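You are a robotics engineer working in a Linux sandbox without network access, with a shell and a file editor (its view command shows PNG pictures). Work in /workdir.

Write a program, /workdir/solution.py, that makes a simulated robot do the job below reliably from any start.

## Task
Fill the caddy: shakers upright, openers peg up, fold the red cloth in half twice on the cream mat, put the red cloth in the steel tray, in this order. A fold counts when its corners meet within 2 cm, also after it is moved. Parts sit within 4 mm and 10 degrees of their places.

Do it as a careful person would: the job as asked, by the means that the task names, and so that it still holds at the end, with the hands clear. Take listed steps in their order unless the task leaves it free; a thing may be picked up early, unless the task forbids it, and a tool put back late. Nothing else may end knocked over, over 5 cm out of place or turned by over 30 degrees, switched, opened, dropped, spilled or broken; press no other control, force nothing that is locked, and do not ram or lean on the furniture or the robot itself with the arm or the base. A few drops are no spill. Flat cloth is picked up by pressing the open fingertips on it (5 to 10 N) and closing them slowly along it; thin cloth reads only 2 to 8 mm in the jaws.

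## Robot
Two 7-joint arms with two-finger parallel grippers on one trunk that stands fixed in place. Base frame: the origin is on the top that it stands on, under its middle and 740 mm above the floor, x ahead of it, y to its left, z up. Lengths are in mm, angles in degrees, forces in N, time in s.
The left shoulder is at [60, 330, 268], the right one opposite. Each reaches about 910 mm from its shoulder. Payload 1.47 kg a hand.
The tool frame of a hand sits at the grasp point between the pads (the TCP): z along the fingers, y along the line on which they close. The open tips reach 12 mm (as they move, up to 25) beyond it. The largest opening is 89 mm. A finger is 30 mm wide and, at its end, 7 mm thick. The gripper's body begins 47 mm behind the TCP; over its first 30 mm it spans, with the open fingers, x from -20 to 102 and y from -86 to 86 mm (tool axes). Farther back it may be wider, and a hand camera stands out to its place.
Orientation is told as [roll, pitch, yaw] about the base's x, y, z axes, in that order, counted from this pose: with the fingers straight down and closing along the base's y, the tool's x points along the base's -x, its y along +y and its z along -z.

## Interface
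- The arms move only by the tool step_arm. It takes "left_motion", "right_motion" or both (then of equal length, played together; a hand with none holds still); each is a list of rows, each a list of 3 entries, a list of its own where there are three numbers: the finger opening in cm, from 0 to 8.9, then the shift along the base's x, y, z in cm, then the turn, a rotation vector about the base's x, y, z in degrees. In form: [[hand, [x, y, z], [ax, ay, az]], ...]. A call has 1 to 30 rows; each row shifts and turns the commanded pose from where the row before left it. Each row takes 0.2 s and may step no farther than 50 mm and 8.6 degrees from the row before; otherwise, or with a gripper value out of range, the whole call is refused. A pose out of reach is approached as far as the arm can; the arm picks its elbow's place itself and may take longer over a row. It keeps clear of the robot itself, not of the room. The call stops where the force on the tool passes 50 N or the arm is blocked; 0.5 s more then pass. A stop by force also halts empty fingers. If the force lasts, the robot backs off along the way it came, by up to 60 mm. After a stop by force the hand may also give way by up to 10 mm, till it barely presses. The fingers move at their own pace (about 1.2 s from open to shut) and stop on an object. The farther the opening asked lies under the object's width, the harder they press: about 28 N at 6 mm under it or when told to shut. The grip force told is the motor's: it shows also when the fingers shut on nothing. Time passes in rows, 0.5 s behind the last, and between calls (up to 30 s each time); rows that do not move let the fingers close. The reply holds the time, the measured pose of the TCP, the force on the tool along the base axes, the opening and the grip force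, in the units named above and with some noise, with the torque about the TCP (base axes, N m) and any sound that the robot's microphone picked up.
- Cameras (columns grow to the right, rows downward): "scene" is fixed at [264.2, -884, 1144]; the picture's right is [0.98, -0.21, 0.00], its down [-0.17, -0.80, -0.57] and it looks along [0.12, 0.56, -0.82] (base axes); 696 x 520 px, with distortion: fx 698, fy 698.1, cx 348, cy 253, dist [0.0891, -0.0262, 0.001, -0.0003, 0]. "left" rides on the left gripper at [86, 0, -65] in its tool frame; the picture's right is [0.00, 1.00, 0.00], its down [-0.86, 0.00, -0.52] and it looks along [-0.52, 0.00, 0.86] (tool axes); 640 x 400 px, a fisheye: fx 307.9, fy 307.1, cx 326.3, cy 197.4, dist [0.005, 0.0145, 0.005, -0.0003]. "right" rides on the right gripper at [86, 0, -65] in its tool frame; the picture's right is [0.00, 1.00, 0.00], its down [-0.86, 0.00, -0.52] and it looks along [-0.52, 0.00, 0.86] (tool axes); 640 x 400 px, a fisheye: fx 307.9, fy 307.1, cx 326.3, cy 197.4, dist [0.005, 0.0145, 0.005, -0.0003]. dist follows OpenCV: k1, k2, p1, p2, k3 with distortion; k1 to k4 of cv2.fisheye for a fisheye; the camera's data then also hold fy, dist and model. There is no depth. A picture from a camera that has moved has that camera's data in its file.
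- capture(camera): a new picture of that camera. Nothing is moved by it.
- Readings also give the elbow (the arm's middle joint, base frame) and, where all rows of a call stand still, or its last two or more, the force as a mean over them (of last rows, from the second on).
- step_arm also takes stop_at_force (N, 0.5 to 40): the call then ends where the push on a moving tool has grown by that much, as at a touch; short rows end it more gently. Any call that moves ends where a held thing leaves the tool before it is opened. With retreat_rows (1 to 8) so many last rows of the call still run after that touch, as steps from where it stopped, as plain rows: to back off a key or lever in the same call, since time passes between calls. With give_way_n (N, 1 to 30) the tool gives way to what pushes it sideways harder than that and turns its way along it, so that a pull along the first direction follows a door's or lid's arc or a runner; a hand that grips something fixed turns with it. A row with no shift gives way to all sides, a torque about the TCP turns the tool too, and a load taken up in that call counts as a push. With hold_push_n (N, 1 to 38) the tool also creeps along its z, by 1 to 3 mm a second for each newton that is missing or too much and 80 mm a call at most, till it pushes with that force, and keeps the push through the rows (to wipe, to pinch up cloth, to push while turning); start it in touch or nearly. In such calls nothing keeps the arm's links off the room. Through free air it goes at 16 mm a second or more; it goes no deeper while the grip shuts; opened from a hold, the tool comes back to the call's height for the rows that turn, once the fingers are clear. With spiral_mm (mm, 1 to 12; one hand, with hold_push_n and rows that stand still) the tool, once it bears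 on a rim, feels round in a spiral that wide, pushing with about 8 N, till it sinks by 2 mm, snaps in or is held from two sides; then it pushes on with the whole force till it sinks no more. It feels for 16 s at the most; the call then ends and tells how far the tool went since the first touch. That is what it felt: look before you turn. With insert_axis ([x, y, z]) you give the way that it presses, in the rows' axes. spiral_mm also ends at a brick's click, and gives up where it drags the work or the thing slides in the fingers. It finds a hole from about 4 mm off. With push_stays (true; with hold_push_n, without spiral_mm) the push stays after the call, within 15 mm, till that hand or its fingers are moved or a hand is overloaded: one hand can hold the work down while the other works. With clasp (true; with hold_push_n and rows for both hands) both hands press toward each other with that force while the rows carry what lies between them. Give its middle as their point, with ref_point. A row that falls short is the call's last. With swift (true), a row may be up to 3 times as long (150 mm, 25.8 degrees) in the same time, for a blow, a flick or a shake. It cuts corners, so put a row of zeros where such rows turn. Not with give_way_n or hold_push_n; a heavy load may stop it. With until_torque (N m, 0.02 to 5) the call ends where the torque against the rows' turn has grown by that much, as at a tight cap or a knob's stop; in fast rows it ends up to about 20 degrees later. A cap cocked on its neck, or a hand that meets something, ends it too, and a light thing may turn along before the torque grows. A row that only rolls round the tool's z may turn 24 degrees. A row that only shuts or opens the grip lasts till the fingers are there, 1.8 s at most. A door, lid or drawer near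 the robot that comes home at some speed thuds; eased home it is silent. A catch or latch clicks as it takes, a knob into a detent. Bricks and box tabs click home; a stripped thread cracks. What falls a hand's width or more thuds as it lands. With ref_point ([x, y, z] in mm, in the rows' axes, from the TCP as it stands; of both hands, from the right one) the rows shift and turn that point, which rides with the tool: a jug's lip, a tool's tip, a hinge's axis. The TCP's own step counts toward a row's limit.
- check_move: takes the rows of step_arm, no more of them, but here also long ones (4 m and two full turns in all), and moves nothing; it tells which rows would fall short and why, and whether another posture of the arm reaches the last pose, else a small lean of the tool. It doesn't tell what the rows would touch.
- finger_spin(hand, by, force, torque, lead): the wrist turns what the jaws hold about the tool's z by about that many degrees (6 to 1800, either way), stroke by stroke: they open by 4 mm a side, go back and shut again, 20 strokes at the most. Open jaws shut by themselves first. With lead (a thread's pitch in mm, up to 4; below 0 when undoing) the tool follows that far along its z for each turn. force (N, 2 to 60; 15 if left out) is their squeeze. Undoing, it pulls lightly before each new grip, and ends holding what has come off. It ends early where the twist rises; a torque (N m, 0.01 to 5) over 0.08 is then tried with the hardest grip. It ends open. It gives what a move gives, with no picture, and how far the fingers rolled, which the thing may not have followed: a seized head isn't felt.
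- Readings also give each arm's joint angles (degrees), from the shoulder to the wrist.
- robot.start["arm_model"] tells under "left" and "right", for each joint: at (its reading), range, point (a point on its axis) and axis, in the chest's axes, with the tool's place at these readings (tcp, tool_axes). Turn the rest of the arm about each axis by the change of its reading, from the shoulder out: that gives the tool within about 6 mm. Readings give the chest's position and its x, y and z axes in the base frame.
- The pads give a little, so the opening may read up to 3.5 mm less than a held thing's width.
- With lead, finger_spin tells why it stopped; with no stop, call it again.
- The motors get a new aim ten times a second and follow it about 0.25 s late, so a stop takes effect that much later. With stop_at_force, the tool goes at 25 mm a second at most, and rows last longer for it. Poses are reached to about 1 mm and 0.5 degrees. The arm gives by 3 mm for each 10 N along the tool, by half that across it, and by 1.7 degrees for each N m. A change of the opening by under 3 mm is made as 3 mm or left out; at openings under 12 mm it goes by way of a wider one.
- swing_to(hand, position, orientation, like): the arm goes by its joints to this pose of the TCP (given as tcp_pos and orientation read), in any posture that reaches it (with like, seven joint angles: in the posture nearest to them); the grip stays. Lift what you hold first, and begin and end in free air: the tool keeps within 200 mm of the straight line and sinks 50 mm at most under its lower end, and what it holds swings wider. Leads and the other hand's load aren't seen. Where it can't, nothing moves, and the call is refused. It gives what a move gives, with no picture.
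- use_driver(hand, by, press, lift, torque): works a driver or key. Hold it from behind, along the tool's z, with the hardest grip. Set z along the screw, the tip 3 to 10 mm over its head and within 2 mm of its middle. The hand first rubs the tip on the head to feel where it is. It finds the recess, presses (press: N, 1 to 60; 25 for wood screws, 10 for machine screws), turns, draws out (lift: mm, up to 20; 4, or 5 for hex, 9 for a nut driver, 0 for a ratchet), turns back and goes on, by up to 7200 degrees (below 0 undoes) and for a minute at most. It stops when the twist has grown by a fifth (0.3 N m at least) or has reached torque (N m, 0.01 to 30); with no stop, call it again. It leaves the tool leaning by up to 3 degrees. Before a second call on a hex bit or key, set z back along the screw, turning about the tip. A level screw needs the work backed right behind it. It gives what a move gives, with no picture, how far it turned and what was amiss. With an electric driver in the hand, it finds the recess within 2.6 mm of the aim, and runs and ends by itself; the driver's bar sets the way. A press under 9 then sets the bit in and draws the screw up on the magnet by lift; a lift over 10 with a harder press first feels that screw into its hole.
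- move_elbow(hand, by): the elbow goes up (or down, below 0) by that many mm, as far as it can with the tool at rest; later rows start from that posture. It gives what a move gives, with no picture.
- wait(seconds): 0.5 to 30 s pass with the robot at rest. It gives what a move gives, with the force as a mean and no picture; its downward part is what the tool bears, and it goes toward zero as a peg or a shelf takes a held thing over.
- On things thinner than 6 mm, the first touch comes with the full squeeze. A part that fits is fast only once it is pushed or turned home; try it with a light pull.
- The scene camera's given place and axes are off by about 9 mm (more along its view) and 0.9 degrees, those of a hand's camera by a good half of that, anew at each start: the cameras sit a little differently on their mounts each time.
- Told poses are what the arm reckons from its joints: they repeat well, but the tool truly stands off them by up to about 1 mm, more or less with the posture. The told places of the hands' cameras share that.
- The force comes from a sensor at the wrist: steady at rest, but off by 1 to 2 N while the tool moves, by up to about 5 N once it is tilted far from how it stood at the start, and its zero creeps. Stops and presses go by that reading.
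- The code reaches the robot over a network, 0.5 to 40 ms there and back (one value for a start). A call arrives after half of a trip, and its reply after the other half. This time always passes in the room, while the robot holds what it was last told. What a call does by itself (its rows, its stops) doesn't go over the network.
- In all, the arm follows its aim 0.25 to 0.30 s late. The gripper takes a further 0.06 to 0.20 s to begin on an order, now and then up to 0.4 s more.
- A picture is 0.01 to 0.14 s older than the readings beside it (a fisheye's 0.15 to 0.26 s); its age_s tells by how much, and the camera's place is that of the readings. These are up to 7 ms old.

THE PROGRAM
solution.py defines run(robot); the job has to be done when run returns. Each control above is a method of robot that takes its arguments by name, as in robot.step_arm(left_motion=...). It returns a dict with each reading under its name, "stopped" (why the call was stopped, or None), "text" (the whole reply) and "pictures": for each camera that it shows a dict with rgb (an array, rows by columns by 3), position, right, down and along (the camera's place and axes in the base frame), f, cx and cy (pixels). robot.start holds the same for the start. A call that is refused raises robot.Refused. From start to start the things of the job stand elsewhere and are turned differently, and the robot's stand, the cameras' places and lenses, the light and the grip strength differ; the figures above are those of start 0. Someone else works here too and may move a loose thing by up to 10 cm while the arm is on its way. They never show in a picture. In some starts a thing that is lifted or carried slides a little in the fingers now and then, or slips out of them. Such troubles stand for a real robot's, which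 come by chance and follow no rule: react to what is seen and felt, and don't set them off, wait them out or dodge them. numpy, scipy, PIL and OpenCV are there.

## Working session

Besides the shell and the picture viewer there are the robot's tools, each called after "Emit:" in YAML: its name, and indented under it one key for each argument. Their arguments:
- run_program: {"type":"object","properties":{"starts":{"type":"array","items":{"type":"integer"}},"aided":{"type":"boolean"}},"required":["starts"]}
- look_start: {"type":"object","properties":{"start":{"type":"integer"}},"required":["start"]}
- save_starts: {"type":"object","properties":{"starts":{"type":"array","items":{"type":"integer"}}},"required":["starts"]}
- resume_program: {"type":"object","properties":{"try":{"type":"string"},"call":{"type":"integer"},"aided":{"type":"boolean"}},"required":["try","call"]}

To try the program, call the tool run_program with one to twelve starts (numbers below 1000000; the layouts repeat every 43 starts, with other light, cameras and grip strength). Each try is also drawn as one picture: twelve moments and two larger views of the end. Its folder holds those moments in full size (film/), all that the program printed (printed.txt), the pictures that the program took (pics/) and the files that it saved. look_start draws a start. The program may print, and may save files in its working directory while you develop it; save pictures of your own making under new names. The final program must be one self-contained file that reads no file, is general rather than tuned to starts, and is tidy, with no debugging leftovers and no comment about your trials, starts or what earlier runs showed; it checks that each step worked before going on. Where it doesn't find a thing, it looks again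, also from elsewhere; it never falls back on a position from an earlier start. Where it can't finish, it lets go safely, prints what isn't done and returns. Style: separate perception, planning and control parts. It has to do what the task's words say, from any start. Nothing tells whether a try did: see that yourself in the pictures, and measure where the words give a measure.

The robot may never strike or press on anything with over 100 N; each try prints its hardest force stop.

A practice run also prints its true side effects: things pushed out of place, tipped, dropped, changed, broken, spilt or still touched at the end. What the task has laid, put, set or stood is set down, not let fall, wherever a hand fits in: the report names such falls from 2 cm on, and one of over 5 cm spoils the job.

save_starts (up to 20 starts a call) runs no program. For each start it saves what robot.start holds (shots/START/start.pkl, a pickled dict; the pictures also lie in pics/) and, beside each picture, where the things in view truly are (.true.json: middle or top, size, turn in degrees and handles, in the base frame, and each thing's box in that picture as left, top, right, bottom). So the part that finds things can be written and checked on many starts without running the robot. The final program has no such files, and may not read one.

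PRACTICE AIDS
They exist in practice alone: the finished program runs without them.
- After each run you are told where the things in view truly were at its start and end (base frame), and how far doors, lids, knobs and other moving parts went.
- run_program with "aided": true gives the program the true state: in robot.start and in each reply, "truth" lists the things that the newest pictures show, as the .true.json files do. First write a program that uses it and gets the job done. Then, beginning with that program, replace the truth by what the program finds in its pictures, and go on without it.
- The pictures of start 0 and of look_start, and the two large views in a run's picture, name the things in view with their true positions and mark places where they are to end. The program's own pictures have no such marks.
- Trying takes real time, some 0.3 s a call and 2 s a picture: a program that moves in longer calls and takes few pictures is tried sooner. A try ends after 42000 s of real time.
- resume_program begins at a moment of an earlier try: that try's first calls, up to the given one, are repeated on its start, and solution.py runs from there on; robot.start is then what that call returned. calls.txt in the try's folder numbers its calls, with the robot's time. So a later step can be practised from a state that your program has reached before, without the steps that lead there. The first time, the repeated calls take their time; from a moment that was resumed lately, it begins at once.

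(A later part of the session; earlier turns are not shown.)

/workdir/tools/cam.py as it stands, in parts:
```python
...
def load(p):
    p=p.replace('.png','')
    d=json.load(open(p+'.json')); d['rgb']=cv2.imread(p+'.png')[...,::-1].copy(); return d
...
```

```bash
cd /workdir; cat src/35_plan.py src/50_scout.py
```

```text
# ---------------------------------------------------------------- planning: ways, looks and parts

HOVER = 165.0            # height of the TCP from which a part is measured and approached
ENTRY = 12.0             # height of a carried part's foot over the caddy before it goes in
SWINGS = (0.0, 25.0, -25.0)
WIDE_SWINGS = (*SWINGS, 55.0, -55.0)


def ranked(arm, room, poses, opening, costs, least_gap=1.0, swing=0.0):
    """The usable poses as (cost, pose, joints), with tight places and strained postures last."""
    joints, slack = arm.postures(poses, swing)
    gaps = clearances(arm, room, poses, joints, opening)
    strain = np.maximum(25 - slack, 0) / 8 + np.maximum(20 - abs(joints[:, 5]), 0) / 5 + abs(swing) / 25
    costs = np.array(costs) + strain + abs(joints[:, 4]) / 60 + abs(joints[:, 6]) / 200 + np.maximum(16 - gaps, 0) / 3
    return [(costs[i], arm.wound(poses[i], joints[i]), joints[i]) for i in np.argsort(costs)
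            if slack[i] > 4 and gaps[i] >= least_gap]


def passable(arm, room, joints, way, opening, least_gap=1.0):
    """The posture at the end of a way that the arm can follow without touching anything, or None."""
    path = arm.follow(joints, way)
    if len(path) == len(way) and clearances(arm, room, way, path, opening).min() >= least_gap:
        return path[-1]
    return None


def plan_travel(arm, room, start, joints, goal, opening):
    """A way through the free air to a pose: up, round the shoulder and down. None if there is none."""
    for rise in (0, 60, 130):
        ends = [pose.at_height(max(pose.point[2], HOVER + rise)) for pose in (start, goal)]
        way = straight(start, ends[0]) + arm.arc(*ends) + straight(ends[1], goal)
        postures, slack = arm.postures(way)
        if passable(arm, room, joints, way, opening) is not None or (
                slack.min() > 2 and abs(np.diff(postures, axis=0)).max() < 60
                and clearances(arm, room, way, postures, opening).min() >= 1.0):
            return way
    return None


def plan_looks(arm, room, target, distance, yaws, aims):
    """Poses from which the camera sees the target, best from straight above. By the aims it may
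    look past the target, which brings that out of the way of the fingers."""
    poses, costs = [], []
    for yaw, lean in itertools.product(yaws, (0, 15, 30, 45)):
        place = target + distance * (np.cos(np.radians(lean)) * UP - np.sin(np.radians(lean)) * heading(yaw))
        for aim in aims:
            pose = Pose(place, yaw, CAMERA_LEAN - lean - aim).carrying(CAMERA, place)
            if pose.point[2] >= HOVER - 25:
                poses.append(pose)
                costs.append(lean / 12 + aim / 40)
    return [choice[1:] for choice in ranked(arm, room, poses, WIDEST, costs, 15.0)] if poses else []


@dataclass(frozen=True)
class Transfer:
    """How a part gets to its goal. `joints` is the posture over the grip."""
    grip: Pose
    joints: np.ndarray
    opening: float
    seat: Pose           # with the part at its goal


def grip_on(part, yaw, tilt):
    """The pose that grips an upright part by its upper half, or a lying one near its head."""
    kind, reach = part.kind, tip_reach(2 * part.kind.radius)
    pose = Pose(part.foot, yaw, tilt)
    if part.upright:
        return pose.carrying(UP * (reach - 13), part.foot + UP * (kind.length - 21))
    # The fingers' lowest corner ends under the part's axis, and the corner nearest to its foot
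    # far enough from the foot to stay above the caddy.
    corners = np.array([[x, 0.0, reach] for x in (-FINGER_HALF_WIDTH, FINGER_HALF_WIDTH)]) @ pose.axes.T
    along = CADDY_TOP - CADDY_FLOOR + 1.5 - (corners @ part.axis).min()
    return pose.moved(part.axis * along - UP * (min(kind.radius - 2, 12.0) + corners[:, 2].min()))


def grip_choices(part, goal):
    """Ways to hold a part, as (cost, tilt and yaws at the grip, tilt and yaws at the goal)."""
    any_yaw, angle = np.arange(0, 360, 10), bearing(part.axis)
    if part.upright:
        return [(abs(tilt) / 12, tilt, any_yaw, tilt, any_yaw) for tilt in (0, -12, -22, -32, 15)]
    if goal.upright:
        return ([(abs(tilt + 25) / 10, tilt, [angle + 180], tilt + 90, any_yaw) for tilt in (-15, -20, -25, -30)]
                + [(3.0, tilt, [angle], tilt - 90, any_yaw) for tilt in (55, 62)])
    return [(abs(tilt) / 12, tilt, [angle + turn], tilt, [bearing(goal.axis) + turn])
            for tilt in (0, -20, -30, 20, 40, 55) for turn in (0, 180)]


def plan_carry(arm, room, load, start, joints, goal):
    """The lowest clear way on which the hand brings its load to a pose, and the posture there; or None."""
    for rise in (0, 20, 45, 75, 110):
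        ends = [pose.at_height(max(start.point[2], goal.point[2]) + rise) for pose in (start, goal)]
        across = arm.arc(*ends)
        if room.gaps(placed_balls([ends[0], *across], part_balls(load))).min() >= ENTRY - 3:
            way = straight(start, ends[0], 25.0) + across + straight(ends[1], goal, 25.0)
            path = arm.follow(joints, way)
            if len(path) < len(way):
                break
            if clearances(arm, room, way, path, 2 * load.kind.radius).min() >= 1.0:
                return way, path[-1]
    return None


def entry_of(seat):
    return seat.moved(UP * (CADDY_TOP - CADDY_FLOOR + ENTRY))


def sightings(arm, room, load, seat):
    """Poses near a seat from which the camera sees the load's hole past the load, the best first."""
    rim = ring(level(seat.to_base(load.foot), CADDY_TOP), load.kind.radius + 5, 8)
    poses, costs = [], []
    shifts = np.arange(-120.0, 121.0, 20.0)
    for x, y, rise in itertools.product(shifts, shifts, (0.0, 54.0)):
        pose = entry_of(seat).moved([x, y, rise])
        eye, held = pose.to_base(CAMERA), load.carried_by(pose)
        right, down, along = ((rim - eye) @ pose.axes @ CAMERA_AXES).T
        if ((abs(right) < 0.8 * along).all() and (abs(down / along + 0.2) < 0.4).all()
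                and not hidden(eye, rim, [held, *room.seated]).any() and room.gaps(part_balls(held)) > ENTRY - 3):
            poses.append(pose)
            costs.append(np.linalg.norm((rim.mean(axis=0) - eye)[:2]) / 20 + np.hypot(x, y) / 80 + rise / 25
                         + max(25 - room.inland(held.foot), 0) / 20)
    found = [choice for swing in SWINGS if poses
             for choice in ranked(arm, room, poses, 2 * load.kind.radius, costs, swing=swing)[:2]]
    return [pose for _, pose, _ in sorted(found, key=lambda choice: choice[0]) if abs(pose.yaw - seat.yaw) < 1]


def plan_sighting(arm, room, load, start, joints, seat):
    """The way to a sighting from which the hand gets on to the seat, or None."""
    for pose in sightings(arm, room, load, seat)[:3]:
        there = plan_carry(arm, room, load, start, joints, pose)
        if there is not None and plan_lowering(arm, room, load, pose, there[1], seat) is not None:
            return there[0]
    return None


def plan_lowering(arm, room, load, start, joints, seat):
    """The way to just over a seat to which the hand can then go straight down, or None."""
    way, posture = plan_carry(arm, room, load, start, joints, entry_of(seat)) or (None, None)
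    if way is None or passable(arm, room, posture, straight(way[-1], seat), 2 * load.kind.radius) is None:
        return None
    return way


def plan_seats(arm, room, goal, foot, tilt, yaws):
    """Poses, as (cost, pose), that hold a part at its goal; `foot` is its foot in the tool frame."""
    turn = room.caddy.angle if goal.upright else 0.0
    seats = [Pose(goal.foot, yaw + turn, tilt).carrying(foot, goal.foot) for yaw in yaws]
    found = {}
    for swing in SWINGS:
        for cost, seat, _ in ranked(arm, room, seats, 2 * goal.kind.radius + 10, [0] * len(seats), swing=swing):
            found.setdefault(round(seat.yaw), (cost, seat))
    return sorted(found.values(), key=lambda choice: choice[0])[:10]


def plan_grips(arm, room, part, tilt, yaws):
    """Grips to which the open hand can go straight down, as (cost, transfer without a seat, posture at the grip)."""
    opening = 2 * part.kind.radius + (24 if part.upright else 10)
    grips = [grip_on(part, yaw, tilt) for yaw in yaws]
    for swing in WIDE_SWINGS:
        for cost, grip, _ in ranked(arm, room, grips, opening, [0] * len(grips), swing=swing)[:6]:
            hover = grip.at_height(HOVER)
            (joints,), (slack,) = arm.postures([hover], swing)
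            if slack > 4 and abs(arm.wound(hover, joints).yaw - hover.yaw) < 1:
                lowered = passable(arm, room, joints, [hover, *straight(hover, grip, 25.0)], opening)
                if lowered is not None:
                    yield cost + max(12 - abs(lowered[5]), 0) / 3, Transfer(grip, joints, opening, None), lowered


def plan_transfer(arm, room, part, goal):
    """The best way to bring a part to a goal in the caddy or on the table, or None."""
    others = room.without(part)
    plan_way = plan_sighting if goal.in_caddy else plan_lowering
    pairs = []
    for cost, tilt, yaws, seat_tilt, seat_yaws in grip_choices(part, goal):
        starts = list(itertools.islice(plan_grips(arm, others, part, tilt, yaws), 6))
        if starts:
            ends = plan_seats(arm, others, goal, starts[0][1].grip.to_tool(part.foot), seat_tilt, seat_yaws)
            pairs += [(cost + a + b + abs(start.grip.yaw - seat.yaw) / 150, replace(start, seat=seat), posture)
                      for (a, start, posture), (b, seat) in itertools.product(starts, ends)]
    for _, transfer, posture in sorted(pairs, key=lambda pair: pair[0])[:40]:
        if plan_way(arm, others, part.held_in(transfer.grip), transfer.grip, posture, transfer.seat) is not None:
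            return transfer
    return None


def plan_shunt(arm, room, part, goal):
    """A way to move an awkward part to a free place from which it can reach its goal, or None."""
    others = room.without(part)
    if not any(next(plan_grips(arm, others, part, tilt, yaws), None) for _, tilt, yaws, *_ in grip_choices(part, part)):
        return None
    moved = []
    for place in Grid(room.caddy.at(0), (500, 500), 35.0, room.caddy.angle).points.reshape(-1, 3):
        away = heading(bearing(place - arm.shoulder))
        moved.append(Part(part.kind, level(place, 0), UP) if part.upright else
                     Part(part.kind, level(place, part.kind.radius) - away * part.kind.length / 2, away))
    moved.sort(key=lambda there: np.linalg.norm(there.middle - part.middle) / 3
               + abs(np.linalg.norm(level(there.middle - arm.shoulder, 0)) - 360))
    for there in itertools.islice(filter(others.bare, moved), 10):
        transfer = plan_transfer(arm, room, part, there)
        if transfer is not None and plan_transfer(arm, others, there, goal) is not None:
            return there, transfer
    return None


# ---------------------------------------------------------------- control: looking

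PARK = Pose(np.array([280.0, 290.0, 330.0]), 300.0)          # of the left hand
# The place of the right hand's camera and the hand's yaw for the first views of the table.
OVERVIEWS = (((350.0, -250.0, 420.0), 180.0), ((300.0, -250.0, 400.0), 90.0))
# What it looks at when these do not show everything.
SEARCH_TARGETS = ((450, -330, 0), (200, -230, 0), (300, -480, 0), (420, -30, 0), (200, 50, 0), (550, -180, 0))


class Scout:
    """Looks with the right hand's camera and keeps `room` up to date."""

    def __init__(self, rig):
        self.rig = rig
        self.arm = rig.arms["right"]
        self.room = Room()
        self.mount = np.zeros(6)
        self.table = None

    def shoot(self):
        return self.rig.robot.capture(camera="right")["pictures"]["right"]

    def look(self):
        return Picture(self.shoot(), self.mount, self.table)

    def look_at(self, target, distance, yaws=range(0, 360, 15), aims=(0, 15)):
        """A picture of the target from the best pose that the hand can get to."""
        start, joints = self.rig.pose("right"), self.rig.joints("right")
        for pose, posture in plan_looks(self.arm, self.room, target, distance, yaws, aims)[:12]:
            if plan_travel(self.arm, self.room, start, joints, pose, self.rig.opening["right"]) is not None:
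                self.rig.travel("right", self.room, pose, posture)
                return self.look()
        raise Failure("there is no place to look from")

    def park_left(self):
        start = self.rig.pose("left")
        raised = start.at_height(max(start.point[2], PARK.point[2]))
        self.rig.move({"left": [raised, replace(raised, point=PARK.point, yaw=raised.yaw + 60)]})
        self.rig.swing("left", PARK, self.rig.arms["left"].postures([PARK])[0][0])

    def unwind(self):
        """Turns the right hand away from the end of its wrist's range."""
        start = self.rig.pose("right")
        turn = self.arm.sense * np.clip(self.rig.joints("right")[6], -80, 80)
        self.rig.move({"right": [replace(start, yaw=start.yaw + turn)]})

    def overviews(self):
        shots = []
        for place, yaw in OVERVIEWS:
            pose = Pose(np.zeros(3), yaw, CAMERA_LEAN).carrying(CAMERA, np.array(place))
            (posture,), _ = self.arm.postures([pose])
            self.rig.travel("right", self.room, self.arm.wound(pose, posture), posture)
            shots.append(self.shoot())
        return shots

    def search(self, pictures, find, what):
        """What find(pictures) gives, with pictures from elsewhere added until it gives something."""
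        for target in SEARCH_TARGETS:
            if (found := find(pictures)) is not None:
                return found
            try:
                pictures.append(self.look_at(np.array(target, float), 380.0))
            except Failure as failure:
                print(f"A look was left out: {failure}")
        if (found := find(pictures)) is None:
            raise Failure(f"{what} was not found")
        return found

    def survey(self):
        """Finds the mat, calibrates the camera on the cloth and then finds everything else."""
        self.park_left()
        self.unwind()
        shots = self.overviews()
        self.table = table_colour(shots)
        pictures = [Picture(shot, self.mount, self.table) for shot in shots]
        self.find_surroundings(pictures)
        middle = self.room.mat.middle
        azimuth = bearing(middle - self.arm.shoulder)
        for distance, turn in ((240.0, 60), (380.0, 150), (240.0, 240)):
            pictures.append(self.look_at(middle, distance, yaws=azimuth + turn + np.array([0, -15, 15, -30, 30])))
        self.mount = calibrate_mount([picture.shot for picture in pictures[-3:]], self.table, middle)
        pictures = [Picture(picture.shot, self.mount, self.table) for picture in pictures]
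        self.find_surroundings(pictures)
        self.find_parts(pictures)

    def find_surroundings(self, pictures):
        room = self.room
        room.mat = self.search(pictures, lambda seen: find_sheet(seen, ["cream", "cloth"], MAT_SIZE, MAT_TOP), "the mat")
        room.wall = find_wall(pictures, room.mat)
        room.tray = self.search(pictures, lambda seen: find_sheet(seen, ["steel"], TRAY_SIZE, TRAY_RIM - 2), "the tray")

    def find_parts(self, pictures):
        """Finds the caddy and the parts that are not in it yet."""
        room = self.room
        room.caddy = self.search(pictures, lambda seen: find_caddy(seen, room.filled), "the caddy")
        wanted = [kind for hole, (kind, _, _) in enumerate(HOLES) if hole not in room.filled]
        loose = []
        for kind in dict.fromkeys(wanted):
            def enough(seen):
                parts = find_parts(seen, kind, room.floor)
                return parts[:wanted.count(kind)] if len(parts) >= wanted.count(kind) else None

            loose += self.search(pictures, enough, f"the {kind.name}")
        room.loose = tuple(loose)

    def check_caddy(self):
        """Looks into the caddy and notes which of its holes are filled."""
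        room = self.room
        picture = self.look_at(room.caddy.middle, 270.0, yaws=room.caddy.angle + np.arange(0, 360, 30))
        caddy, share = fit_caddy([picture], room.caddy, room.filled)
        room.caddy = caddy if share > 0.5 else find_caddy([picture], room.filled) or room.caddy
        room.filled = filled_holes(picture, room.caddy)
        print("  check", round(share, 2), sorted(room.filled))
        return picture

    def find_parts_anew(self):
        """Looks for the caddy and the parts again, first where the hand is."""
        pictures = []
        try:
            pictures.append(self.look_at(level(self.rig.pose("right").point, 0), 300.0))
        except Failure as failure:
            print(f"A look was left out: {failure}")
        pictures += [Picture(shot, self.mount, self.table) for shot in self.overviews()]
        self.room.caddy = self.search(pictures, lambda seen: find_caddy(seen, self.room.filled), "the caddy")
        self.find_parts([*pictures, self.check_caddy()])
```

```bash
cd /workdir; cat src/60_caddy.py dev/r1.py dev/spy.py dev/build.sh dev/var.py dev/_var.py tools/st.py tools/mont.py tools/cm.py tools/v.sh
```

```text
# ---------------------------------------------------------------- control: filling the caddy

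RIGHT = ("right",)
DEPTH = CADDY_TOP - CADDY_FLOOR
# Where the hole is felt for, along and across the hand: a part may have slid in the fingers.
PROBES = ((0, 0), (2, 0), (-2, 0), (4, 0), (-4, 0), (0, 1.6), (0, -1.6), (6, 0), (-6, 0))


class CaddyFiller:
    """Puts the shakers and then the openers into their holes with the right hand."""

    def __init__(self, rig, scout):
        self.rig, self.scout, self.room, self.arm = rig, scout, scout.room, rig.arms["right"]
        self.load = None        # the held part, in the tool frame

    def fill(self):
        for attempt in range(14):
            try:
                if attempt:
                    self.rig.rise("right", HOVER)
                    self.scout.find_parts_anew()
                while len(self.room.filled) < len(HOLES):
                    self.move_part()
                self.scout.check_caddy()
                if len(self.room.filled) == len(HOLES):
                    return
                print("! A part is not in its hole: looking for it.")
            except Failure as failure:
                print(f"! Looking again, because {failure}.")
        raise Failure("not every part got into its hole")

    def move_part(self):
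        hole, part, goal, transfer = self.approach()
        self.take(part, transfer.grip)
        try:
            if goal.in_caddy:
                self.insert(hole, transfer.seat)
                self.room.filled |= {hole}
            else:
                self.set_down(transfer.seat.carrying(self.load.foot, goal.foot))
                self.room.loose += (goal,)
        except Failure:
            if self.holds():
                self.put_back(transfer.grip)
            raise
        finally:
            self.release()

    def choose(self):
        """The next hole, its part, where that goes now and how. Shakers come before openers."""
        goals = {hole: seated(self.room.caddy, hole) for hole in range(len(HOLES)) if hole not in self.room.filled}
        holes = sorted(goals, key=lambda hole: np.linalg.norm(goals[hole].foot - self.arm.shoulder))
        for openers in (False, True):
            jobs = [(hole, part) for hole in holes for part in self.room.loose
                    if part.kind is goals[hole].kind and (part.kind is OPENER) == openers]
            for hole, part in jobs:
                if (transfer := plan_transfer(self.arm, self.room, part, goals[hole])) is not None:
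                    return hole, part, goals[hole], transfer
            for hole, part in jobs:
                if (shunt := plan_shunt(self.arm, self.room, part, goals[hole])) is not None:
                    return hole, part, *shunt
        raise Failure(f"the hand cannot get at the {goals[holes[0]].kind.name}")

    def approach(self):
        """Brings the open hand over the next part and measures it from there."""
        for _ in range(4):
            hole, part, goal, transfer = self.choose()
            self.rig.travel("right", self.room, transfer.grip.at_height(HOVER), transfer.joints, transfer.opening)
            seen = self.measure(part)
            print("  seen", part.kind.name, part.foot.round(1), seen and (seen.foot.round(1), round(float(bearing(seen.axis) - bearing(part.axis)), 1)))
            if seen is None:
                break
            self.room.loose = (*self.room.without(part).loose, seen)
            turn = wrap(bearing(seen.axis) - bearing(part.axis))
            if np.linalg.norm(seen.middle - part.middle) < 8 and abs(turn) < 12:
                grip = grip_on(seen, transfer.grip.yaw + turn, transfer.grip.tilt)
                return hole, seen, goal, replace(transfer, grip=grip)
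        raise Failure(f"the {part.kind.name} is not where it was")

    def measure(self, part):
        """Measures a part from here and, if a glare spoils that, from beside here."""
        hover = self.rig.pose("right")
        asides = [hover.moved(heading(hover.yaw + turn) * 60) for turn in (0, 90, -90, 180)]
        seen = measure_part(self.scout.look(), part)
        for pose in [pose for pose in asides if passable(self.arm, self.room, self.rig.joints("right"), straight(
                hover, pose), self.rig.opening["right"], 10.0) is not None][:2]:
            if seen is None:
                self.rig.move({"right": [pose]}, still=1)
                seen = measure_part(self.scout.look(), part)
        return seen

    def holds(self):
        return self.load is not None and -4.5 < self.rig.width("right") - 2 * self.load.kind.radius < 2.5

    def take(self, part, grip):
        rig = self.rig
        rig.move({"right": [grip.at_height(HOVER), grip.moved(UP * (45 if part.upright else 25))]}, still=1)
        seen, score = fit_part([self.scout.look()], part, (4.0, 2.0))
        print("  again", round(score, 2), (seen.middle - part.middle).round(1))
        if score < 0.45 or np.linalg.norm(seen.middle - part.middle) > 9:
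            raise Failure(f"the {part.kind.name} has moved")
        if rig.feel("right", [grip, grip], 9.0):
            raise Failure(f"the fingers met something on the way to the {part.kind.name}")
        rig.grip(RIGHT, 2 * part.kind.radius - 8)
        self.load = part.held_in(rig.pose("right"))
        if not self.holds():
            self.release()
            raise Failure(f"the {part.kind.name} is not between the fingers")
        self.room.loose = self.room.without(part).loose

    def carry(self, plan_way, seat):
        room = replace(self.room, allowance=1.5)
        way = plan_way(self.arm, room, self.load, self.rig.pose("right"), self.rig.joints("right"), seat)
        if way is None:
            raise Failure(f"there is no clear way for the {self.load.kind.name}")
        self.rig.move({"right": way}, still=2)
        if not self.holds():
            raise Failure(f"the {self.load.kind.name} slipped out of the fingers")

    def sight(self, hole, seat):
        """Carries the part to where its hole is in view, and tells the seat as measured from there."""
        room = self.room
        for _ in range(3):
            seat = seat.carrying(self.load.foot, seated(room.caddy, hole).foot)
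            self.carry(plan_sighting, seat)
            pictures, held = [self.scout.look()], [self.load.carried_by(self.rig.pose("right"))]
            caddy, share = fit_caddy(pictures, room.caddy, room.filled, held)
            print("  caddy", caddy.middle.round(1), round(caddy.angle, 1), "share", round(share, 2), "shift", (seated(caddy, hole).foot - seated(room.caddy, hole).foot).round(1))
            if share > 0.55:
                room.caddy = caddy
                return seat.carrying(self.load.foot, seated(caddy, hole).foot)
            if (caddy := find_caddy(pictures, room.filled, held)) is None:
                break
            seat, room.caddy = replace(seat, yaw=seat.yaw + wrap(caddy.angle - room.caddy.angle)), caddy
        raise Failure("the caddy is not where it was")

    def insert(self, hole, seat):
        """Lowers the held part to the floor of its hole, and tries beside there if it meets the rim."""
        rig = self.rig
        seat = self.sight(hole, seat)
        self.carry(plan_lowering, seat)
        for along, across in PROBES:
            aim = seat.moved(heading(seat.yaw) * along + heading(seat.yaw + 90) * across)
            rig.move({"right": [aim.at_height(rig.pose("right").point[2])]})
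            if self.sinks(aim) or self.sinks(aim):
                print("  inserted", hole, (rig.pose("right").point - seat.point).round(1))
                return
            print("! rim", hole, along, across, (rig.pose("right").point - seat.point).round(1))
            rig.move({"right": [rig.pose("right").moved(UP * 6)]})
        raise Failure(f"the {self.load.kind.name} does not go into its hole")

    def sinks(self, seat):
        """Lowers the held part until it meets something; tells whether that is the floor of its hole."""
        heights = [*np.arange(DEPTH + 8, DEPTH - 5, -1.7), *np.arange(DEPTH - 8, 3, -4.0), *np.arange(3, -6, -2.0)]
        now = self.rig.pose("right").point[2] - seat.point[2]
        self.rig.feel("right", [seat.moved(UP * height) for height in heights if height < now], 4.0)
        if not self.holds():
            raise Failure(f"the {self.load.kind.name} slipped out of the fingers")
        return self.rig.pose("right").point[2] < seat.point[2] + DEPTH / 2

    def set_down(self, seat):
        self.carry(plan_lowering, seat)
        self.rig.feel("right", [seat.moved(UP * 10), seat.moved(-UP * 3)], 4.0, step=3.0)

    def put_back(self, grip):
        """Sets the held part down where it was, or else right under the hand."""
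        try:
            self.set_down(grip)
        except Failure:
            self.rig.feel("right", [self.rig.pose("right").at_height(20.0)], 4.0)

    def release(self):
        """Lets go and draws the fingers back and up."""
        width, self.load = 2 * self.load.kind.radius, None
        pose = self.rig.pose("right").moved(UP * 1.0)
        self.rig.move({"right": [pose]})
        self.rig.grip(RIGHT, max(width, self.rig.width("right")) + 9)
        self.rig.move({"right": [pose.moved(-pose.axes[:, 2] * 25)]}, step=25.0)
        self.rig.rise("right", HOVER)


def run(robot):
    rig = Rig(robot); scout = Scout(rig)
    scout.survey()
    print(scout.room, scout.mount.round(2))
    pickle.dump((scout.mount, scout.table), open('mount.pkl','wb'))
    CaddyFiller(rig, scout).fill()
    print('Done caddy', rig.state['time'])


import sys, time, pickle, traceback
class Spy:
    """Development only: logs every call and keeps the truth away from the program."""
    def __init__(s, robot):
        s._r=robot; s.start=robot.start; s.Refused=robot.Refused; s.n=0; s.truth=robot.start.get('truth') or []; s.log=[]; s.last=robot.start
    def __getattr__(s, name):
        f=getattr(s._r,name)
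        def call(**kw):
            t=time.time(); s.n+=1
            opts={k:(np.round(v,2).tolist() if isinstance(v,(list,float)) else v) for k,v in kw.items() if not k.endswith('_motion')}
            try: r=f(**kw)
            except s.Refused as e:
                print(f'#{s.n} {name} REFUSED {e}'); raise
            s.log.append((s.n,name,kw,{k:v for k,v in r.items() if k!='pictures'}))
            if name=='capture':
                s.truth=r.get('truth') or s.truth; print(f'#{s.n} capture {kw["camera"]}')
                for t in r.get('truth') or []:
                    if t['name']=='red cloth' and SHOW_CLOTH: print('   CLOTH',np.array(t['own_corners']).astype(int).tolist(),'top',t['top_z'])
            elif name=='check_move': print(f'#{s.n} check', {k:v for k,v in r.items() if k not in('pictures','truth')})
            else:
                s.last=r; hs=[h for h in('left','right') if h+'_motion' in kw or kw.get('hand')==h] or ['right']
                rows=len(kw.get(hs[0]+'_motion',[])); note=[l for l in r['text'].split('\n') if l and not l.startswith(('left_','right_','time','chest','left joints','right joints','stopped'))]
                print(f"#{s.n} [{r['time']:.1f}] {name}{rows or ''} {opts or ''} "+' | '.join(f"{h[0]} p{r[h+'_tcp_pos']} o{r[h+'_orientation']} F{r[h+'_wrist_force']} w{r[h+'_width']} g{r[h+'_finger_force']} j{np.round(r[h+'_joint angles']).astype(int).tolist()}" for h in hs)+f" ({time.time()-t:.0f}s)"+(f" STOP {r['stopped'][:75]}" if r['stopped'] else '')+(f" NOTE {note}" if note else ''))
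            return r
        return call
SHOW_CLOTH=False
_run=run
def run(robot):
    global SPY
    out=sys.stdout; sys.stdout=open('out.txt','w',buffering=1); SPY=Spy(robot)
    try: _run(SPY)
    except BaseException: traceback.print_exc(file=sys.stdout); print("!! "+traceback.format_exc().strip().split("\n")[-1])
    finally:
        pickle.dump(SPY.log,open('log.pkl','wb')); sys.stdout.close(); sys.stdout=out
        print(''.join(l for l in open('out.txt') if l.startswith(('Done','Not done','!')))[:500])
#!/bin/bash
# build.sh run-file : dev build
cd /workdir; cat $(ls src/*.py | grep -v 90_) "$@" dev/spy.py > solution.py; python3 -c "import ast;ast.parse(open('solution.py').read())"
import pickle,sys
def write(table,out='/workdir/dev/_var.py'):
    V={tuple(pickle.load(open(f'/workdir/shots/{s}/start.pkl','rb'))['left_tcp_pos']):dict(v,start=s) for s,v in table.items()}
    assert len(V)==len(table); open(out,'w').write('\nVAR='+repr(V)+'\n'); print(list(table))

VAR={(460.5, 47.8, 224.9): {'f2': {'press': 5}, 'h': {'at': 'corner', 'a': 50}, 'start': 0}, (462.8, 8.0, 326.5): {'f2': {'il': 45, 'tilt': 6}, 'h': {'at': 'corner', 'a': 40}, 'start': 1}, (489.9, 12.4, 348.0): {'f2': {'il': 45, 'tilt': 6, 'press': 5}, 'h': {'at': 'corner', 'a': 60}, 'start': 3}, (462.4, 16.5, 253.2): {'f2': {'il': 8, 'press': 5}, 'h': {'at': 'cross', 'a': 30, 'op': 70}, 'start': 8}, (556.7, 19.9, 273.5): {'f2': {'al': 31}, 'h': {'at': 'corner', 'a': 50, 'roll': 0, 'F': 4}, 'start': 11}, (462.8, 6.6, 301.5): {'f2': {'z': 12, 'rel': 16, 'brush': 45}, 'h': {'at': 'cross', 'a': 22, 'op': 60}, 'start': 15}, (462.8, -16.0, 348.7): {'f2': {'lean': 28}, 'h': {'at': 'corner', 'a': 50}, 'start': 16}, (389.8, 44.5, 329.2): {'f2': {'il': 32, 'tilt': 2, 'press': 5, 'F': 4}, 'h': {'at': 'corner', 'a':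 40}, 'start': 30}, (462.9, -5.7, 304.6): {'f2': {'a': 32, 'al': 32, 'F': 4}, 'h': {'at': 'corner', 'a': 60}, 'start': 31}, (460.4, 50.9, 225.0): {'f2': {'ir': 8, 'il': 8, 'lean': 0}, 'h': {'at': 'cross', 'a': 30, 'op': 70}, 'start': 32}, (497.2, -16.1, 283.6): {'f2': {'ir': 22, 'il': 55, 'tilt': 10, 'F': 4}, 'h': {'at': 'corner', 'a': 50, 'roll': 0, 'F': 4}, 'start': 33}, (388.9, 46.7, 286.2): {'f2': {'a': 33, 'al': 28, 'press': 5, 'F': 8}, 'h': {'at': 'cross', 'a': 22, 'op': 60}, 'start': 37}}
import sys,glob,pickle,numpy as np,itertools
tags=sys.argv[2].split(',') if len(sys.argv)>2 else ['f1','f2','h']
for run in sorted(glob.glob(f'runs/{sys.argv[1]}_start*'),key=lambda r:int(r.split('start')[1])):
    try: D=pickle.load(open(run+'/stages.pkl','rb'))
    except Exception: print(run,'-'); continue
    o=run[5:].replace('_start',':')+' '+' / '.join(' '.join(f"{a}{b}" for a,b in x.items()) for k,x in D['v'].items() if isinstance(x,dict))
    for s in D['S']:
        c=s['c']; t=s['tag']
        if t=='lift': o+=f" w{s['w']}"
        if t=='hlift': o+=f" w{s['w'][0]}"
        if t not in tags: continue
        if t=='f1': o+=f" |1 L{(c[0]-c[3]).round().astype(int)} R{(c[1]-c[2]).round().astype(int)}"
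        else:
            d=(c-c[3]).round().astype(int); o+=f" |{t} *{max(np.linalg.norm(a-b) for a,b in itertools.combinations(c,2)):.0f}* 0{d[0]} 1{d[1]} 2{d[2]}"+(f" z{s['z'].astype(int)}" if s['z'].max()>17 else '')
    print(' '.join(o.replace('[ ','[').replace('[ ','[').split()))
import sys,cv2,numpy as np
def mont(ims,cols,w,out,labels=None):
    r=[]
    for i,im in enumerate(ims):
        h=int(im.shape[0]*w/im.shape[1]); im=cv2.resize(im,(w,h),interpolation=cv2.INTER_AREA if w<im.shape[1] else cv2.INTER_CUBIC)
        if labels: cv2.putText(im,str(labels[i]),(4,16),0,0.5,(0,255,255),1)
        r.append(im)
    H=max(i.shape[0] for i in r)
    r=[np.pad(i,((0,H-i.shape[0]),(0,0),(0,0))) for i in r]
    while len(r)%cols: r.append(np.zeros_like(r[0]))
    cv2.imwrite(out,np.vstack([np.hstack(r[i:i+cols]) for i in range(0,len(r),cols)]))
if __name__=='__main__':
    out,cols,w=sys.argv[1],int(sys.argv[2]),int(sys.argv[3]); f=sys.argv[4:]
    mont([cv2.imread(x) for x in f],cols,w,out,['/'.join(x.split('/')[-3:]).replace('/pics','').replace('.png','')[-34:] for x in f])
import sys,glob,cv2; sys.path.insert(0,'/workdir/tools'); from mont import mont
# cm.py run starts idxs  (indices into the pictures after the start's)
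run=sys.argv[1]; ims=[];lab=[]; idx=[int(i) for i in sys.argv[3].split(',')]
for s in sys.argv[2].split(','):
    f=[x for x in sorted(glob.glob(f'/workdir/runs/{run}_start{s}/pics/*.png')) if '000_' not in x]
    for i in idx: ims.append(cv2.imread(f[i])[:,70:570]); lab.append(f'{s} {f[i][-13:-4]}')
mont(ims,int(sys.argv[4]) if len(sys.argv)>4 else len(idx),int(sys.argv[5]) if len(sys.argv)>5 else 380,'/workdir/view/m.png',lab)
#!/bin/bash
# v.sh run from to [width]
sed 's/ j\[[^]]*\]//; s/ ([0-9]*s)//; s/step_arm/s/; s/swing_to {.*}/swing/; s/stop_at_force/saf/; s/stopped in row/row/; s/(right hand): //' runs/$1/out.txt | awk -v a=$2 -v b=$3 '/^#/{n=substr($1,2)+0} n>=a&&n<=b' | cut -c1-${4:-170}
```

```bash
cd /workdir; python3 tools/st.py 015 f1,f2,hlift,h; cat dev/mock.py; ls runs/015_start0 runs/015_start0/pics runs/015_start0/film; python3 -c "
import pickle
D=pickle.load(open('runs/015_start0/stages.pkl','rb'))
print(D['S'][-1]['t'])
s=pickle.load(open('shots/0/start.pkl','rb'))
print(s['arm_model']['right']['range'])
"; cat shots/0/pics/*scene*.true.json | head -c 3000
```

```text
015:0 press5 / atcorner a50 |1 L[-10 3] R[-2 2] w[6.8, 3.6] |f2 *20* 0[-9 4] 1[-6 -4] 2[1 -13] z[6 16 19 5] w4.0 |hlift *21* 0[-9 5] 1[-6 -3] 2[1 -13] z[7 16 19 5] |h *15* 0[-7 3] 1[-6 -1] 2[-1 -11] z[24 23 20 18]
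015:1 il45 tilt6 / atcorner a40 |1 L[-8 2] R[-2 3] w[4.8, 3.1] |f2 *34* 0[-7 5] 1[-3 -14] 2[3 -28] z[4 23 27 3] w3.6 |hlift *33* 0[-8 5] 1[-4 -13] 2[2 -26] z[4 22 27 3] |h *25* 0[-7 3] 1[-7 -7] 2[-12 -21] z[38 34 33 31]
015:3 il45 tilt6 press5 / atcorner a60 |1 L[-10 3] R[-2 3] w[6.4, 2.0] |f2 *30* 0[-10 1] 1[7 -2] 2[17 -13] z[7 17 20 5] w4.4 |hlift *33* 0[-9 1] 1[7 -1] 2[19 -16] z[6 16 18 5] |h *27* 0[-7 2] 1[7 -1] 2[9 -20] z[25 23 17 19]
015:8 il8 press5 / atcross a30 op70 |1 L[-9 4] R[-3 3] w[6.4, 2.3] |f2 *22* 0[-9 4] 1[0 -1] 2[7 -11] z[7 15 19 5] w4.0 |hlift *23* 0[-9 3] 1[3 -2] 2[9 -11] z[7 15 18 5] |h *28* 0[-7 4] 1[9 -5] 2[11 -17]
015:11 al31 / atcorner a50 roll0 F4 |1 L[-10 3] R[-5 2] w[6.7, 2.2] |f2 *25* 0[-9 5] 1[1 -5] 2[10 -12] z[5 25 23 4] w4.4 |hlift *26* 0[-9 5] 1[1 -5] 2[10 -13] z[3 24 23 3] |h *18* 0[-4 1] 1[4 -2] 2[7 -13] z[35 33 23 30]
015:15 z12 rel16 brush45 / atcross a22 op60 |1 L[-10 3] R[-3 3] w[6.6, 3.9] |f2 *63* 0[-8 11] 1[-53 -30] 2[-45 -40] w3.1 |hlift *58* 0[-8 10] 1[-46 -29] 2[-38 -40] |h *60* 0[-3 6] 1[-52 -16] 2[-50 -31] z[20 11 11 6]
015:16 lean28 / atcorner a50 |1 L[-10 3] R[-3 2] w[6.7, 3.5] |f2 *22* 0[-9 2] 1[-1 -4] 2[7 -13] z[7 16 22 5] w3.5 |hlift *23* 0[-10 3] 1[-2 -3] 2[6 -13] z[7 16 22 5] |h *14* 0[-6 1] 1[-1 -2] 2[-2 -12] z[37 35 25 31]
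015:30 il32 tilt2 press5 F4 / atcorner a40 |1 L[-10 4] R[-5 3] w[6.8, 3.6] |f2 *28* 0[-11 1] 1[5 5] 2[17 0] z[6 20 21 5] w4.3 |hlift *27* 0[-10 1] 1[6 5] 2[17 0] z[6 19 22 5] |h *24* 0[-9 5] 1[6 4] 2[12 -6] z[7 18 20 5]
015:31 a32 al32 F4 / atcorner a60 |1 L[-10 2] R[-3 2] w[2.6, 2.6] |f2 *35* 0[-10 3] 1[4 -9] 2[-3 -31] w5.1 |hlift *36* 0[-10 2] 1[2 -10] 2[-4 -33] |h *33* 0[-6 1] 1[0 -10] 2[-12 -31] z[20 14 12 10]
015:32 ir8 il8 lean0 / atcross a30 op70 |1 L[-8 3] R[-3 2] w[6.9, 2.3] |f2 *21* 0[-9 4] 1[1 -1] 2[7 -10] z[7 19 23 5] w3.9 |hlift *21* 0[-9 2] 1[3 -2] 2[8 -10] z[7 22 22 5] |h *21* 0[-7 2] 1[9 2] 2[12 -8] z[7 17 19 5]
015:33 ir22 il55 tilt10 F4 / atcorner a50 roll0 F4 |1 L[-10 3] R[-4 2] w[6.0, 1.6] |f2 *31* 0[-9 5] 1[12 -3] 2[15 -15] z[7 18 24 5] w4.0 |hlift *30* 0[-9 6] 1[12 -2] 2[13 -15] z[6 17 24 5] |h *23* 0[-4 2] 1[14 0] 2[14 -12] z[29 23 23 22]
015:37 a33 al28 press5 F8 / atcross a22 op60 |1 L[-10 3] R[-4 2] w[2.1, 2.3] |f2 *29* 0[-10 2] 1[5 -11] 2[9 -20] w3.7 |hlift *31* 0[-8 3] 1[6 -11] 2[10 -22] |h *33* 0[-6 5] 1[3 -13] 2[3 -27]
"""A kinematic stand-in for the robot, to catch slips in the code before a real try."""
import sys,os,json,glob,pickle,numpy as np
from scipy.spatial.transform import Rotation
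class Mock:
    class Refused(Exception): pass
    def __init__(s,start,G,cloths):
        s.start=pickle.load(open(f'/workdir/shots/{start}/start.pkl','rb')); s.G=G
        t=json.load(open(glob.glob(f'/workdir/shots/{start}/**/*scene.true.json',recursive=True)[0])); s.T=t if isinstance(t,list) else t['things']
        s.start['truth']=s.T; s.st={k:v for k,v in s.start.items() if k!='pictures'}; s.arms={h:G['Arm'](s.start,h) for h in('left','right')}; s.cloths=cloths; s.pinches=0
        s.st.update(text='',stopped=None); s.cmd={}
    def pose(s,h):
        r,t,y=s.st[h+'_orientation']; return s.G['Pose'](np.array(s.st[h+'_tcp_pos'],float),y,t,r)
    def put(s,h,p,j):
        s.st[h+'_tcp_pos']=p.point.round(1).tolist(); s.st[h+'_orientation']=[round(float(x),1) for x in(p.roll,p.tilt,p.yaw)]; s.st[h+'_joint angles']=j.round(1).tolist()
    def step_arm(s,**kw):
        s.st=dict(s.st); s.pinches+='hold_push_n' in kw and len(kw['right_motion'])!=6
        for h in('left','right'):
            rows=kw.get(h+'_motion')
            if not rows: continue
            assert 1<=len(rows)<=30; p=s.pose(h); j=np.array(s.st[h+'_joint angles'],float)
            for w,d,r in rows:
                assert 0<=w<=8.9 and np.linalg.norm(d)<=5 and (np.linalg.norm(r)<=8.6),(w,d,r)
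                R=Rotation.from_rotvec(r,degrees=True).as_matrix()@p.axes@np.diag([-1.,1,-1]); a,b,c=Rotation.from_matrix(R).as_euler('xyz',degrees=True)
                p=s.G['Pose'](p.point+np.array(d)*10,c,b,a); (j,),(ok,)=s.arms[h]._solve(j[None],[p],np.ones(7),6)
                if not ok or s.arms[h].slack(j)<0: print('MOCK short',h,p,j.round())
            s.put(h,p,j); s.st[h+'_width']=max(w*10,4.5)
        s.st['time']+=len(rows or kw['left_motion'])*.2+.5
        return s.st
    def swing_to(s,hand,position,orientation,like):
        s.st=dict(s.st); s.put(hand,s.G['Pose'](np.array(position),*orientation[::-1]),np.array(like)); return s.st
    def capture(s,camera):
        m=[t for t in s.T if t['name']=='cream mat'][0]; M=s.G['Placed'](np.array(m['top'],float),m['yaw']+90)
        own,hull=s.cloths[0 if s.pinches<2 or (s.pinches==2 and s.st['right_width']<10) else 1]; f=lambda c:M.at(*np.array(c,float).T).tolist()
        return dict(pictures={},truth=[dict(name='red cloth',own_corners=f(own),corners=f(hull),top_z=19)])
CL=[([(-35,141),(-33,-141),(-31,-141),(-27,141)],[(-35,141),(-33,-141),(160,-141),(160,141)]),([(-35,141),(-33,141),(-31,141),(-27,141)],[(-35,141),(-33,0),(160,0),(160,141)])]
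if __name__=='__main__':
    os.makedirs('/tmp/mock',exist_ok=True); os.chdir('/tmp/mock')
    for st in sys.argv[1:]:
        G={}; exec(open('/workdir/solution.py').read(),G); G['run'](Mock(int(st),G,CL)); print(st,[l[:150] for l in open('out.txt') if l.startswith('MOCK')][:3])
runs/015_start0:
calls.txt
film
film.png
log.pkl
out.txt
pics
printed.txt
solution.py
stages.pkl

runs/015_start0/film:
00_0s.png
01_9s.png
02_21s.png
03_26s.png
04_32s.png
05_48s.png
06_56s.png
07_70s.png
08_76s.png
09_85s.png
10_102s.png
11_106s.png

runs/015_start0/pics:
000_left.json
000_left.png
000_right.json
000_right.png
000_scene.json
000_scene.png
022_right.json
022_right.png
036_right.json
036_right.png
039_left.json
039_left.png
040_right.json
040_right.png
043_left.json
043_left.png
045_left.json
045_left.png
048_left.json
048_left.png
052_right.json
052_right.png
062_right.json
062_right.png
065_right.json
065_right.png
069_right.json
069_right.png
{'name': 'red cloth', 'centre': [661.0, -262.0, 9.0], 'corners': [[706.0, -361.0, 20.0], [774.0, -255.0, 23.0], [612.0, -160.0, 24.0], [543.0, -278.0, 7.0]], 'top_z': 30.0, 'own_corners': [[612.0, -160.0, 24.0], [613.0, -164.0, 23.0], [618.0, -174.0, 20.0], [619.0, -163.0, 18.0]], 'lies_open': 0.27}
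[[-175.0, 175.0], [-116.0, 118.0], [-175.0, 175.0], [-3.0, 181.0], [-175.0, 175.0], [-95.0, 178.0], [-175.0, 175.0]]
{"time_s": 0.0, "things": [{"name": "stall caddy", "centre": [351.0, -336.0, 16.0], "size": [260.0, 66.0, 32.0], "yaw": 4.0, "tilt": 0, "foot_top_z": [0.0, 32.0], "box": [256, 320, 409, 397]}, {"name": "salt shaker", "centre": [154.0, -274.0, 37.0], "size": [36.0, 36.0, 74.0], "yaw": -149.0, "tilt": 0, "foot_top_z": [0.0, 74.0], "box": [202, 324, 229, 361]}, {"name": "peg opener", "centre": [370.0, -247.0, 9.0], "size": [20.0, 20.0, 82.0], "yaw": -87.0, "tilt": 90, "foot_top_z": [-4.0, 22.0], "box": [311, 306, 355, 324]}, {"name": "mint shaker", "centre": [161.0, -161.0, 37.0], "size": [29.0, 29.0, 74.0], "yaw": 70.0, "tilt": 0, "foot_top_z": [0.0, 74.0], "box": [204, 272, 224, 305]}, {"name": "peg opener", "centre": [403.0, -177.0, 9.0], "size": [20.0, 20.0, 82.0], "yaw": -82.0, "tilt": 90, "foot_top_z": [-4.0, 22.0], "box": [336, 271, 363, 286]}, {"name": "spice shaker", "centre": [289.0, -251.0, 37.0], "size": [46.0, 46.0, 74.0], "yaw": -92.0, "tilt": 0, "foot_top_z": [0.0, 74.0], "box": [275, 296, 304, 337]}, {"name": "red cloth", "centre": [421.0, 21.0, 5.0], "corners": [[605.0, -123.0, 5.0], [611.0, 159.0, 5.0], [228.0, 172.0, 5.0], [223.0, -110.0, 6.0]], "top_z": 7.0, "own_corners": [[228.0, 172.0, 5.0], [223.0, -110.0, 6.0], [605.0, -123.0, 5.0], [611.0, 159.0, 5.0]], "lies_open": 1.0, "box": [241, 156, 367, 269]}, {"name": "cream mat", "top": [429.0, 30.0, 4.0], "size": [320.0, 434.0], "yaw": -90.0}, {"name": "tray", "top": [640.0, -266.0, 4.0], "size": [264.0, 204.0], "yaw": -3.0}, {"name": "steel tray", "centre": [640.0, -266.0, 10.0], "size": [270.0, 210.0, 20.0], "yaw": -3.0, "tilt": 0, "foot_top_z": [0.0, 20.0], "box": [412, 239, 562, 355]}]}
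```

```bash
cd /workdir; python3 - <<'E'
import pickle,numpy as np
for st in (31,37,16,32,8):
    D=pickle.load(open(f'runs/015_start{st}/stages.pkl','rb'))
    print(st)
    for s in D['S']:
        if s['tag'] in('hlift','hdown','h'): continue
        print('  ',s['tag'],np.c_[s['c'],s['z']].round().astype(int).tolist(),'tips',np.round(s['tips']).astype(int).tolist(),s['w'])
E
python3 tools/cm.py 015 31,37,32 1,3,4 3 500
```

```text
31
   f1 [[-11, 145, 7], [-12, -138, 8], [-9, -140, 5], [-1, 143, 5]] tips [[185, -126], [189, 114]] [25.0, 25.0]
   lift [[-11, 145, 7], [-1, -92, 41], [0, -105, 23], [-1, 143, 5]] tips [[5, -90], [157, -96]] [2.6, 2.6]
   near [[-12, 144, 7], [2, 102, 47], [-4, 96, 31], [-2, 142, 5]] tips [[8, 100], [162, 88]] [1.9, 2.6]
   open [[-11, 146, 7], [5, 129, 26], [-4, 112, 16], [-2, 144, 5]] tips [[7, 116], [161, 108]] [25.3, 24.3]
   f2 [[-12, 146, 7], [2, 134, 8], [-5, 112, 11], [-2, 143, 5]] tips [[62, 73], [165, 298]] [60.2, 24.3]
37
   f1 [[-14, 149, 7], [-12, -134, 8], [-8, -136, 5], [-4, 146, 5]] tips [[188, -119], [187, 119]] [24.8, 24.8]
   lift [[-14, 151, 7], [-3, -86, 37], [3, -130, 5], [-5, 148, 5]] tips [[5, -84], [158, -94]] [2.1, 2.3]
   near [[-16, 150, 7], [-2, 104, 43], [57, -27, 5], [-6, 148, 5]] tips [[6, 103], [159, 98]] [2.1, 2.3]
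   open [[-19, 149, 7], [-2, 133, 24], [49, -2, 20], [-10, 147, 5]] tips [[4, 123], [157, 130]] [25.3, 24.8]
   brushed [[-20, 149, 7], [-5, 137, 8], [0, 127, 11], [-10, 147, 5]] tips [[4, 161], [157, 170]] [25.3, 24.8]
   pressed [[-19, 150, 5], [-4, 138, 7], [1, 128, 10], [-9, 148, 4]] tips [[5, 163], [158, 170]] [25.3, 24.8]
   f2 [[-19, 150, 7], [-4, 137, 8], [0, 128, 11], [-9, 148, 5]] tips [[58, 79], [158, 321]] [60.0, 24.8]
16
   f1 [[-12, 150, 7], [-14, -133, 8], [-11, -135, 5], [-2, 147, 5]] tips [[185, -122], [188, 119]] [24.9, 24.9]
   lift [[-9, 160, 7], [-12, -83, 28], [-6, -82, 23], [0, 157, 5]] tips [[4, -80], [153, -88]] [6.7, 3.5]
   near [[-10, 161, 7], [-7, 99, 36], [-1, 97, 30], [-1, 158, 5]] tips [[9, 99], [161, 90]] [6.4, 3.5]
   open [[-12, 167, 7], [1, 121, 40], [5, 117, 32], [-3, 164, 5]] tips [[10, 122], [161, 117]] [24.4, 24.4]
   f2 [[-10, 167, 7], [-2, 161, 16], [6, 152, 22], [-1, 165, 5]] tips [[62, 88], [167, 278]] [59.7, 24.4]
32
   f1 [[-11, 141, 7], [-12, -142, 8], [-9, -144, 5], [-3, 138, 5]] tips [[187, -129], [189, 109]] [24.8, 24.8]
   lift [[-19, 151, 7], [-11, -92, 27], [-6, -91, 23], [-10, 148, 5]] tips [[-2, -90], [168, -96]] [6.9, 2.3]
   near [[-19, 151, 7], [-7, 89, 36], [-3, 90, 32], [-10, 148, 5]] tips [[1, 92], [171, 81]] [6.9, 2.3]
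   open [[-24, 164, 7], [-2, 112, 44], [1, 110, 39], [-15, 160, 5]] tips [[-6, 120], [164, 113]] [24.8, 25.3]
   f2 [[-24, 164, 7], [-14, 159, 19], [-8, 150, 23], [-15, 160, 5]] tips [[54, 80], [167, 302]] [59.6, 25.3]
8
   f1 [[-9, 148, 7], [-15, -135, 8], [-12, -138, 5], [0, 144, 5]] tips [[186, -125], [189, 114]] [24.8, 24.8]
   lift [[-10, 154, 7], [-11, -86, 27], [-5, -85, 24], [-1, 151, 5]] tips [[3, -83], [167, -92]] [6.4, 2.3]
   near [[-10, 158, 7], [-5, 97, 34], [1, 96, 30], [0, 154, 5]] tips [[9, 99], [172, 85]] [6.4, 2.3]
   open [[-8, 170, 7], [2, 128, 43], [8, 123, 37], [1, 166, 5]] tips [[9, 125], [172, 106]] [25.2, 24.4]
   brushed [[-8, 170, 7], [1, 164, 15], [8, 157, 14], [1, 166, 5]] tips [[11, 165], [172, 146]] [25.2, 24.4]
   pressed [[-7, 171, 6], [2, 167, 7], [9, 159, 7], [2, 167, 5]] tips [[12, 167], [173, 147]] [25.6, 24.4]
   f2 [[-8, 170, 7], [1, 165, 15], [8, 155, 19], [1, 166, 5]] tips [[63, 83], [178, 297]] [60.5, 24.4]
```

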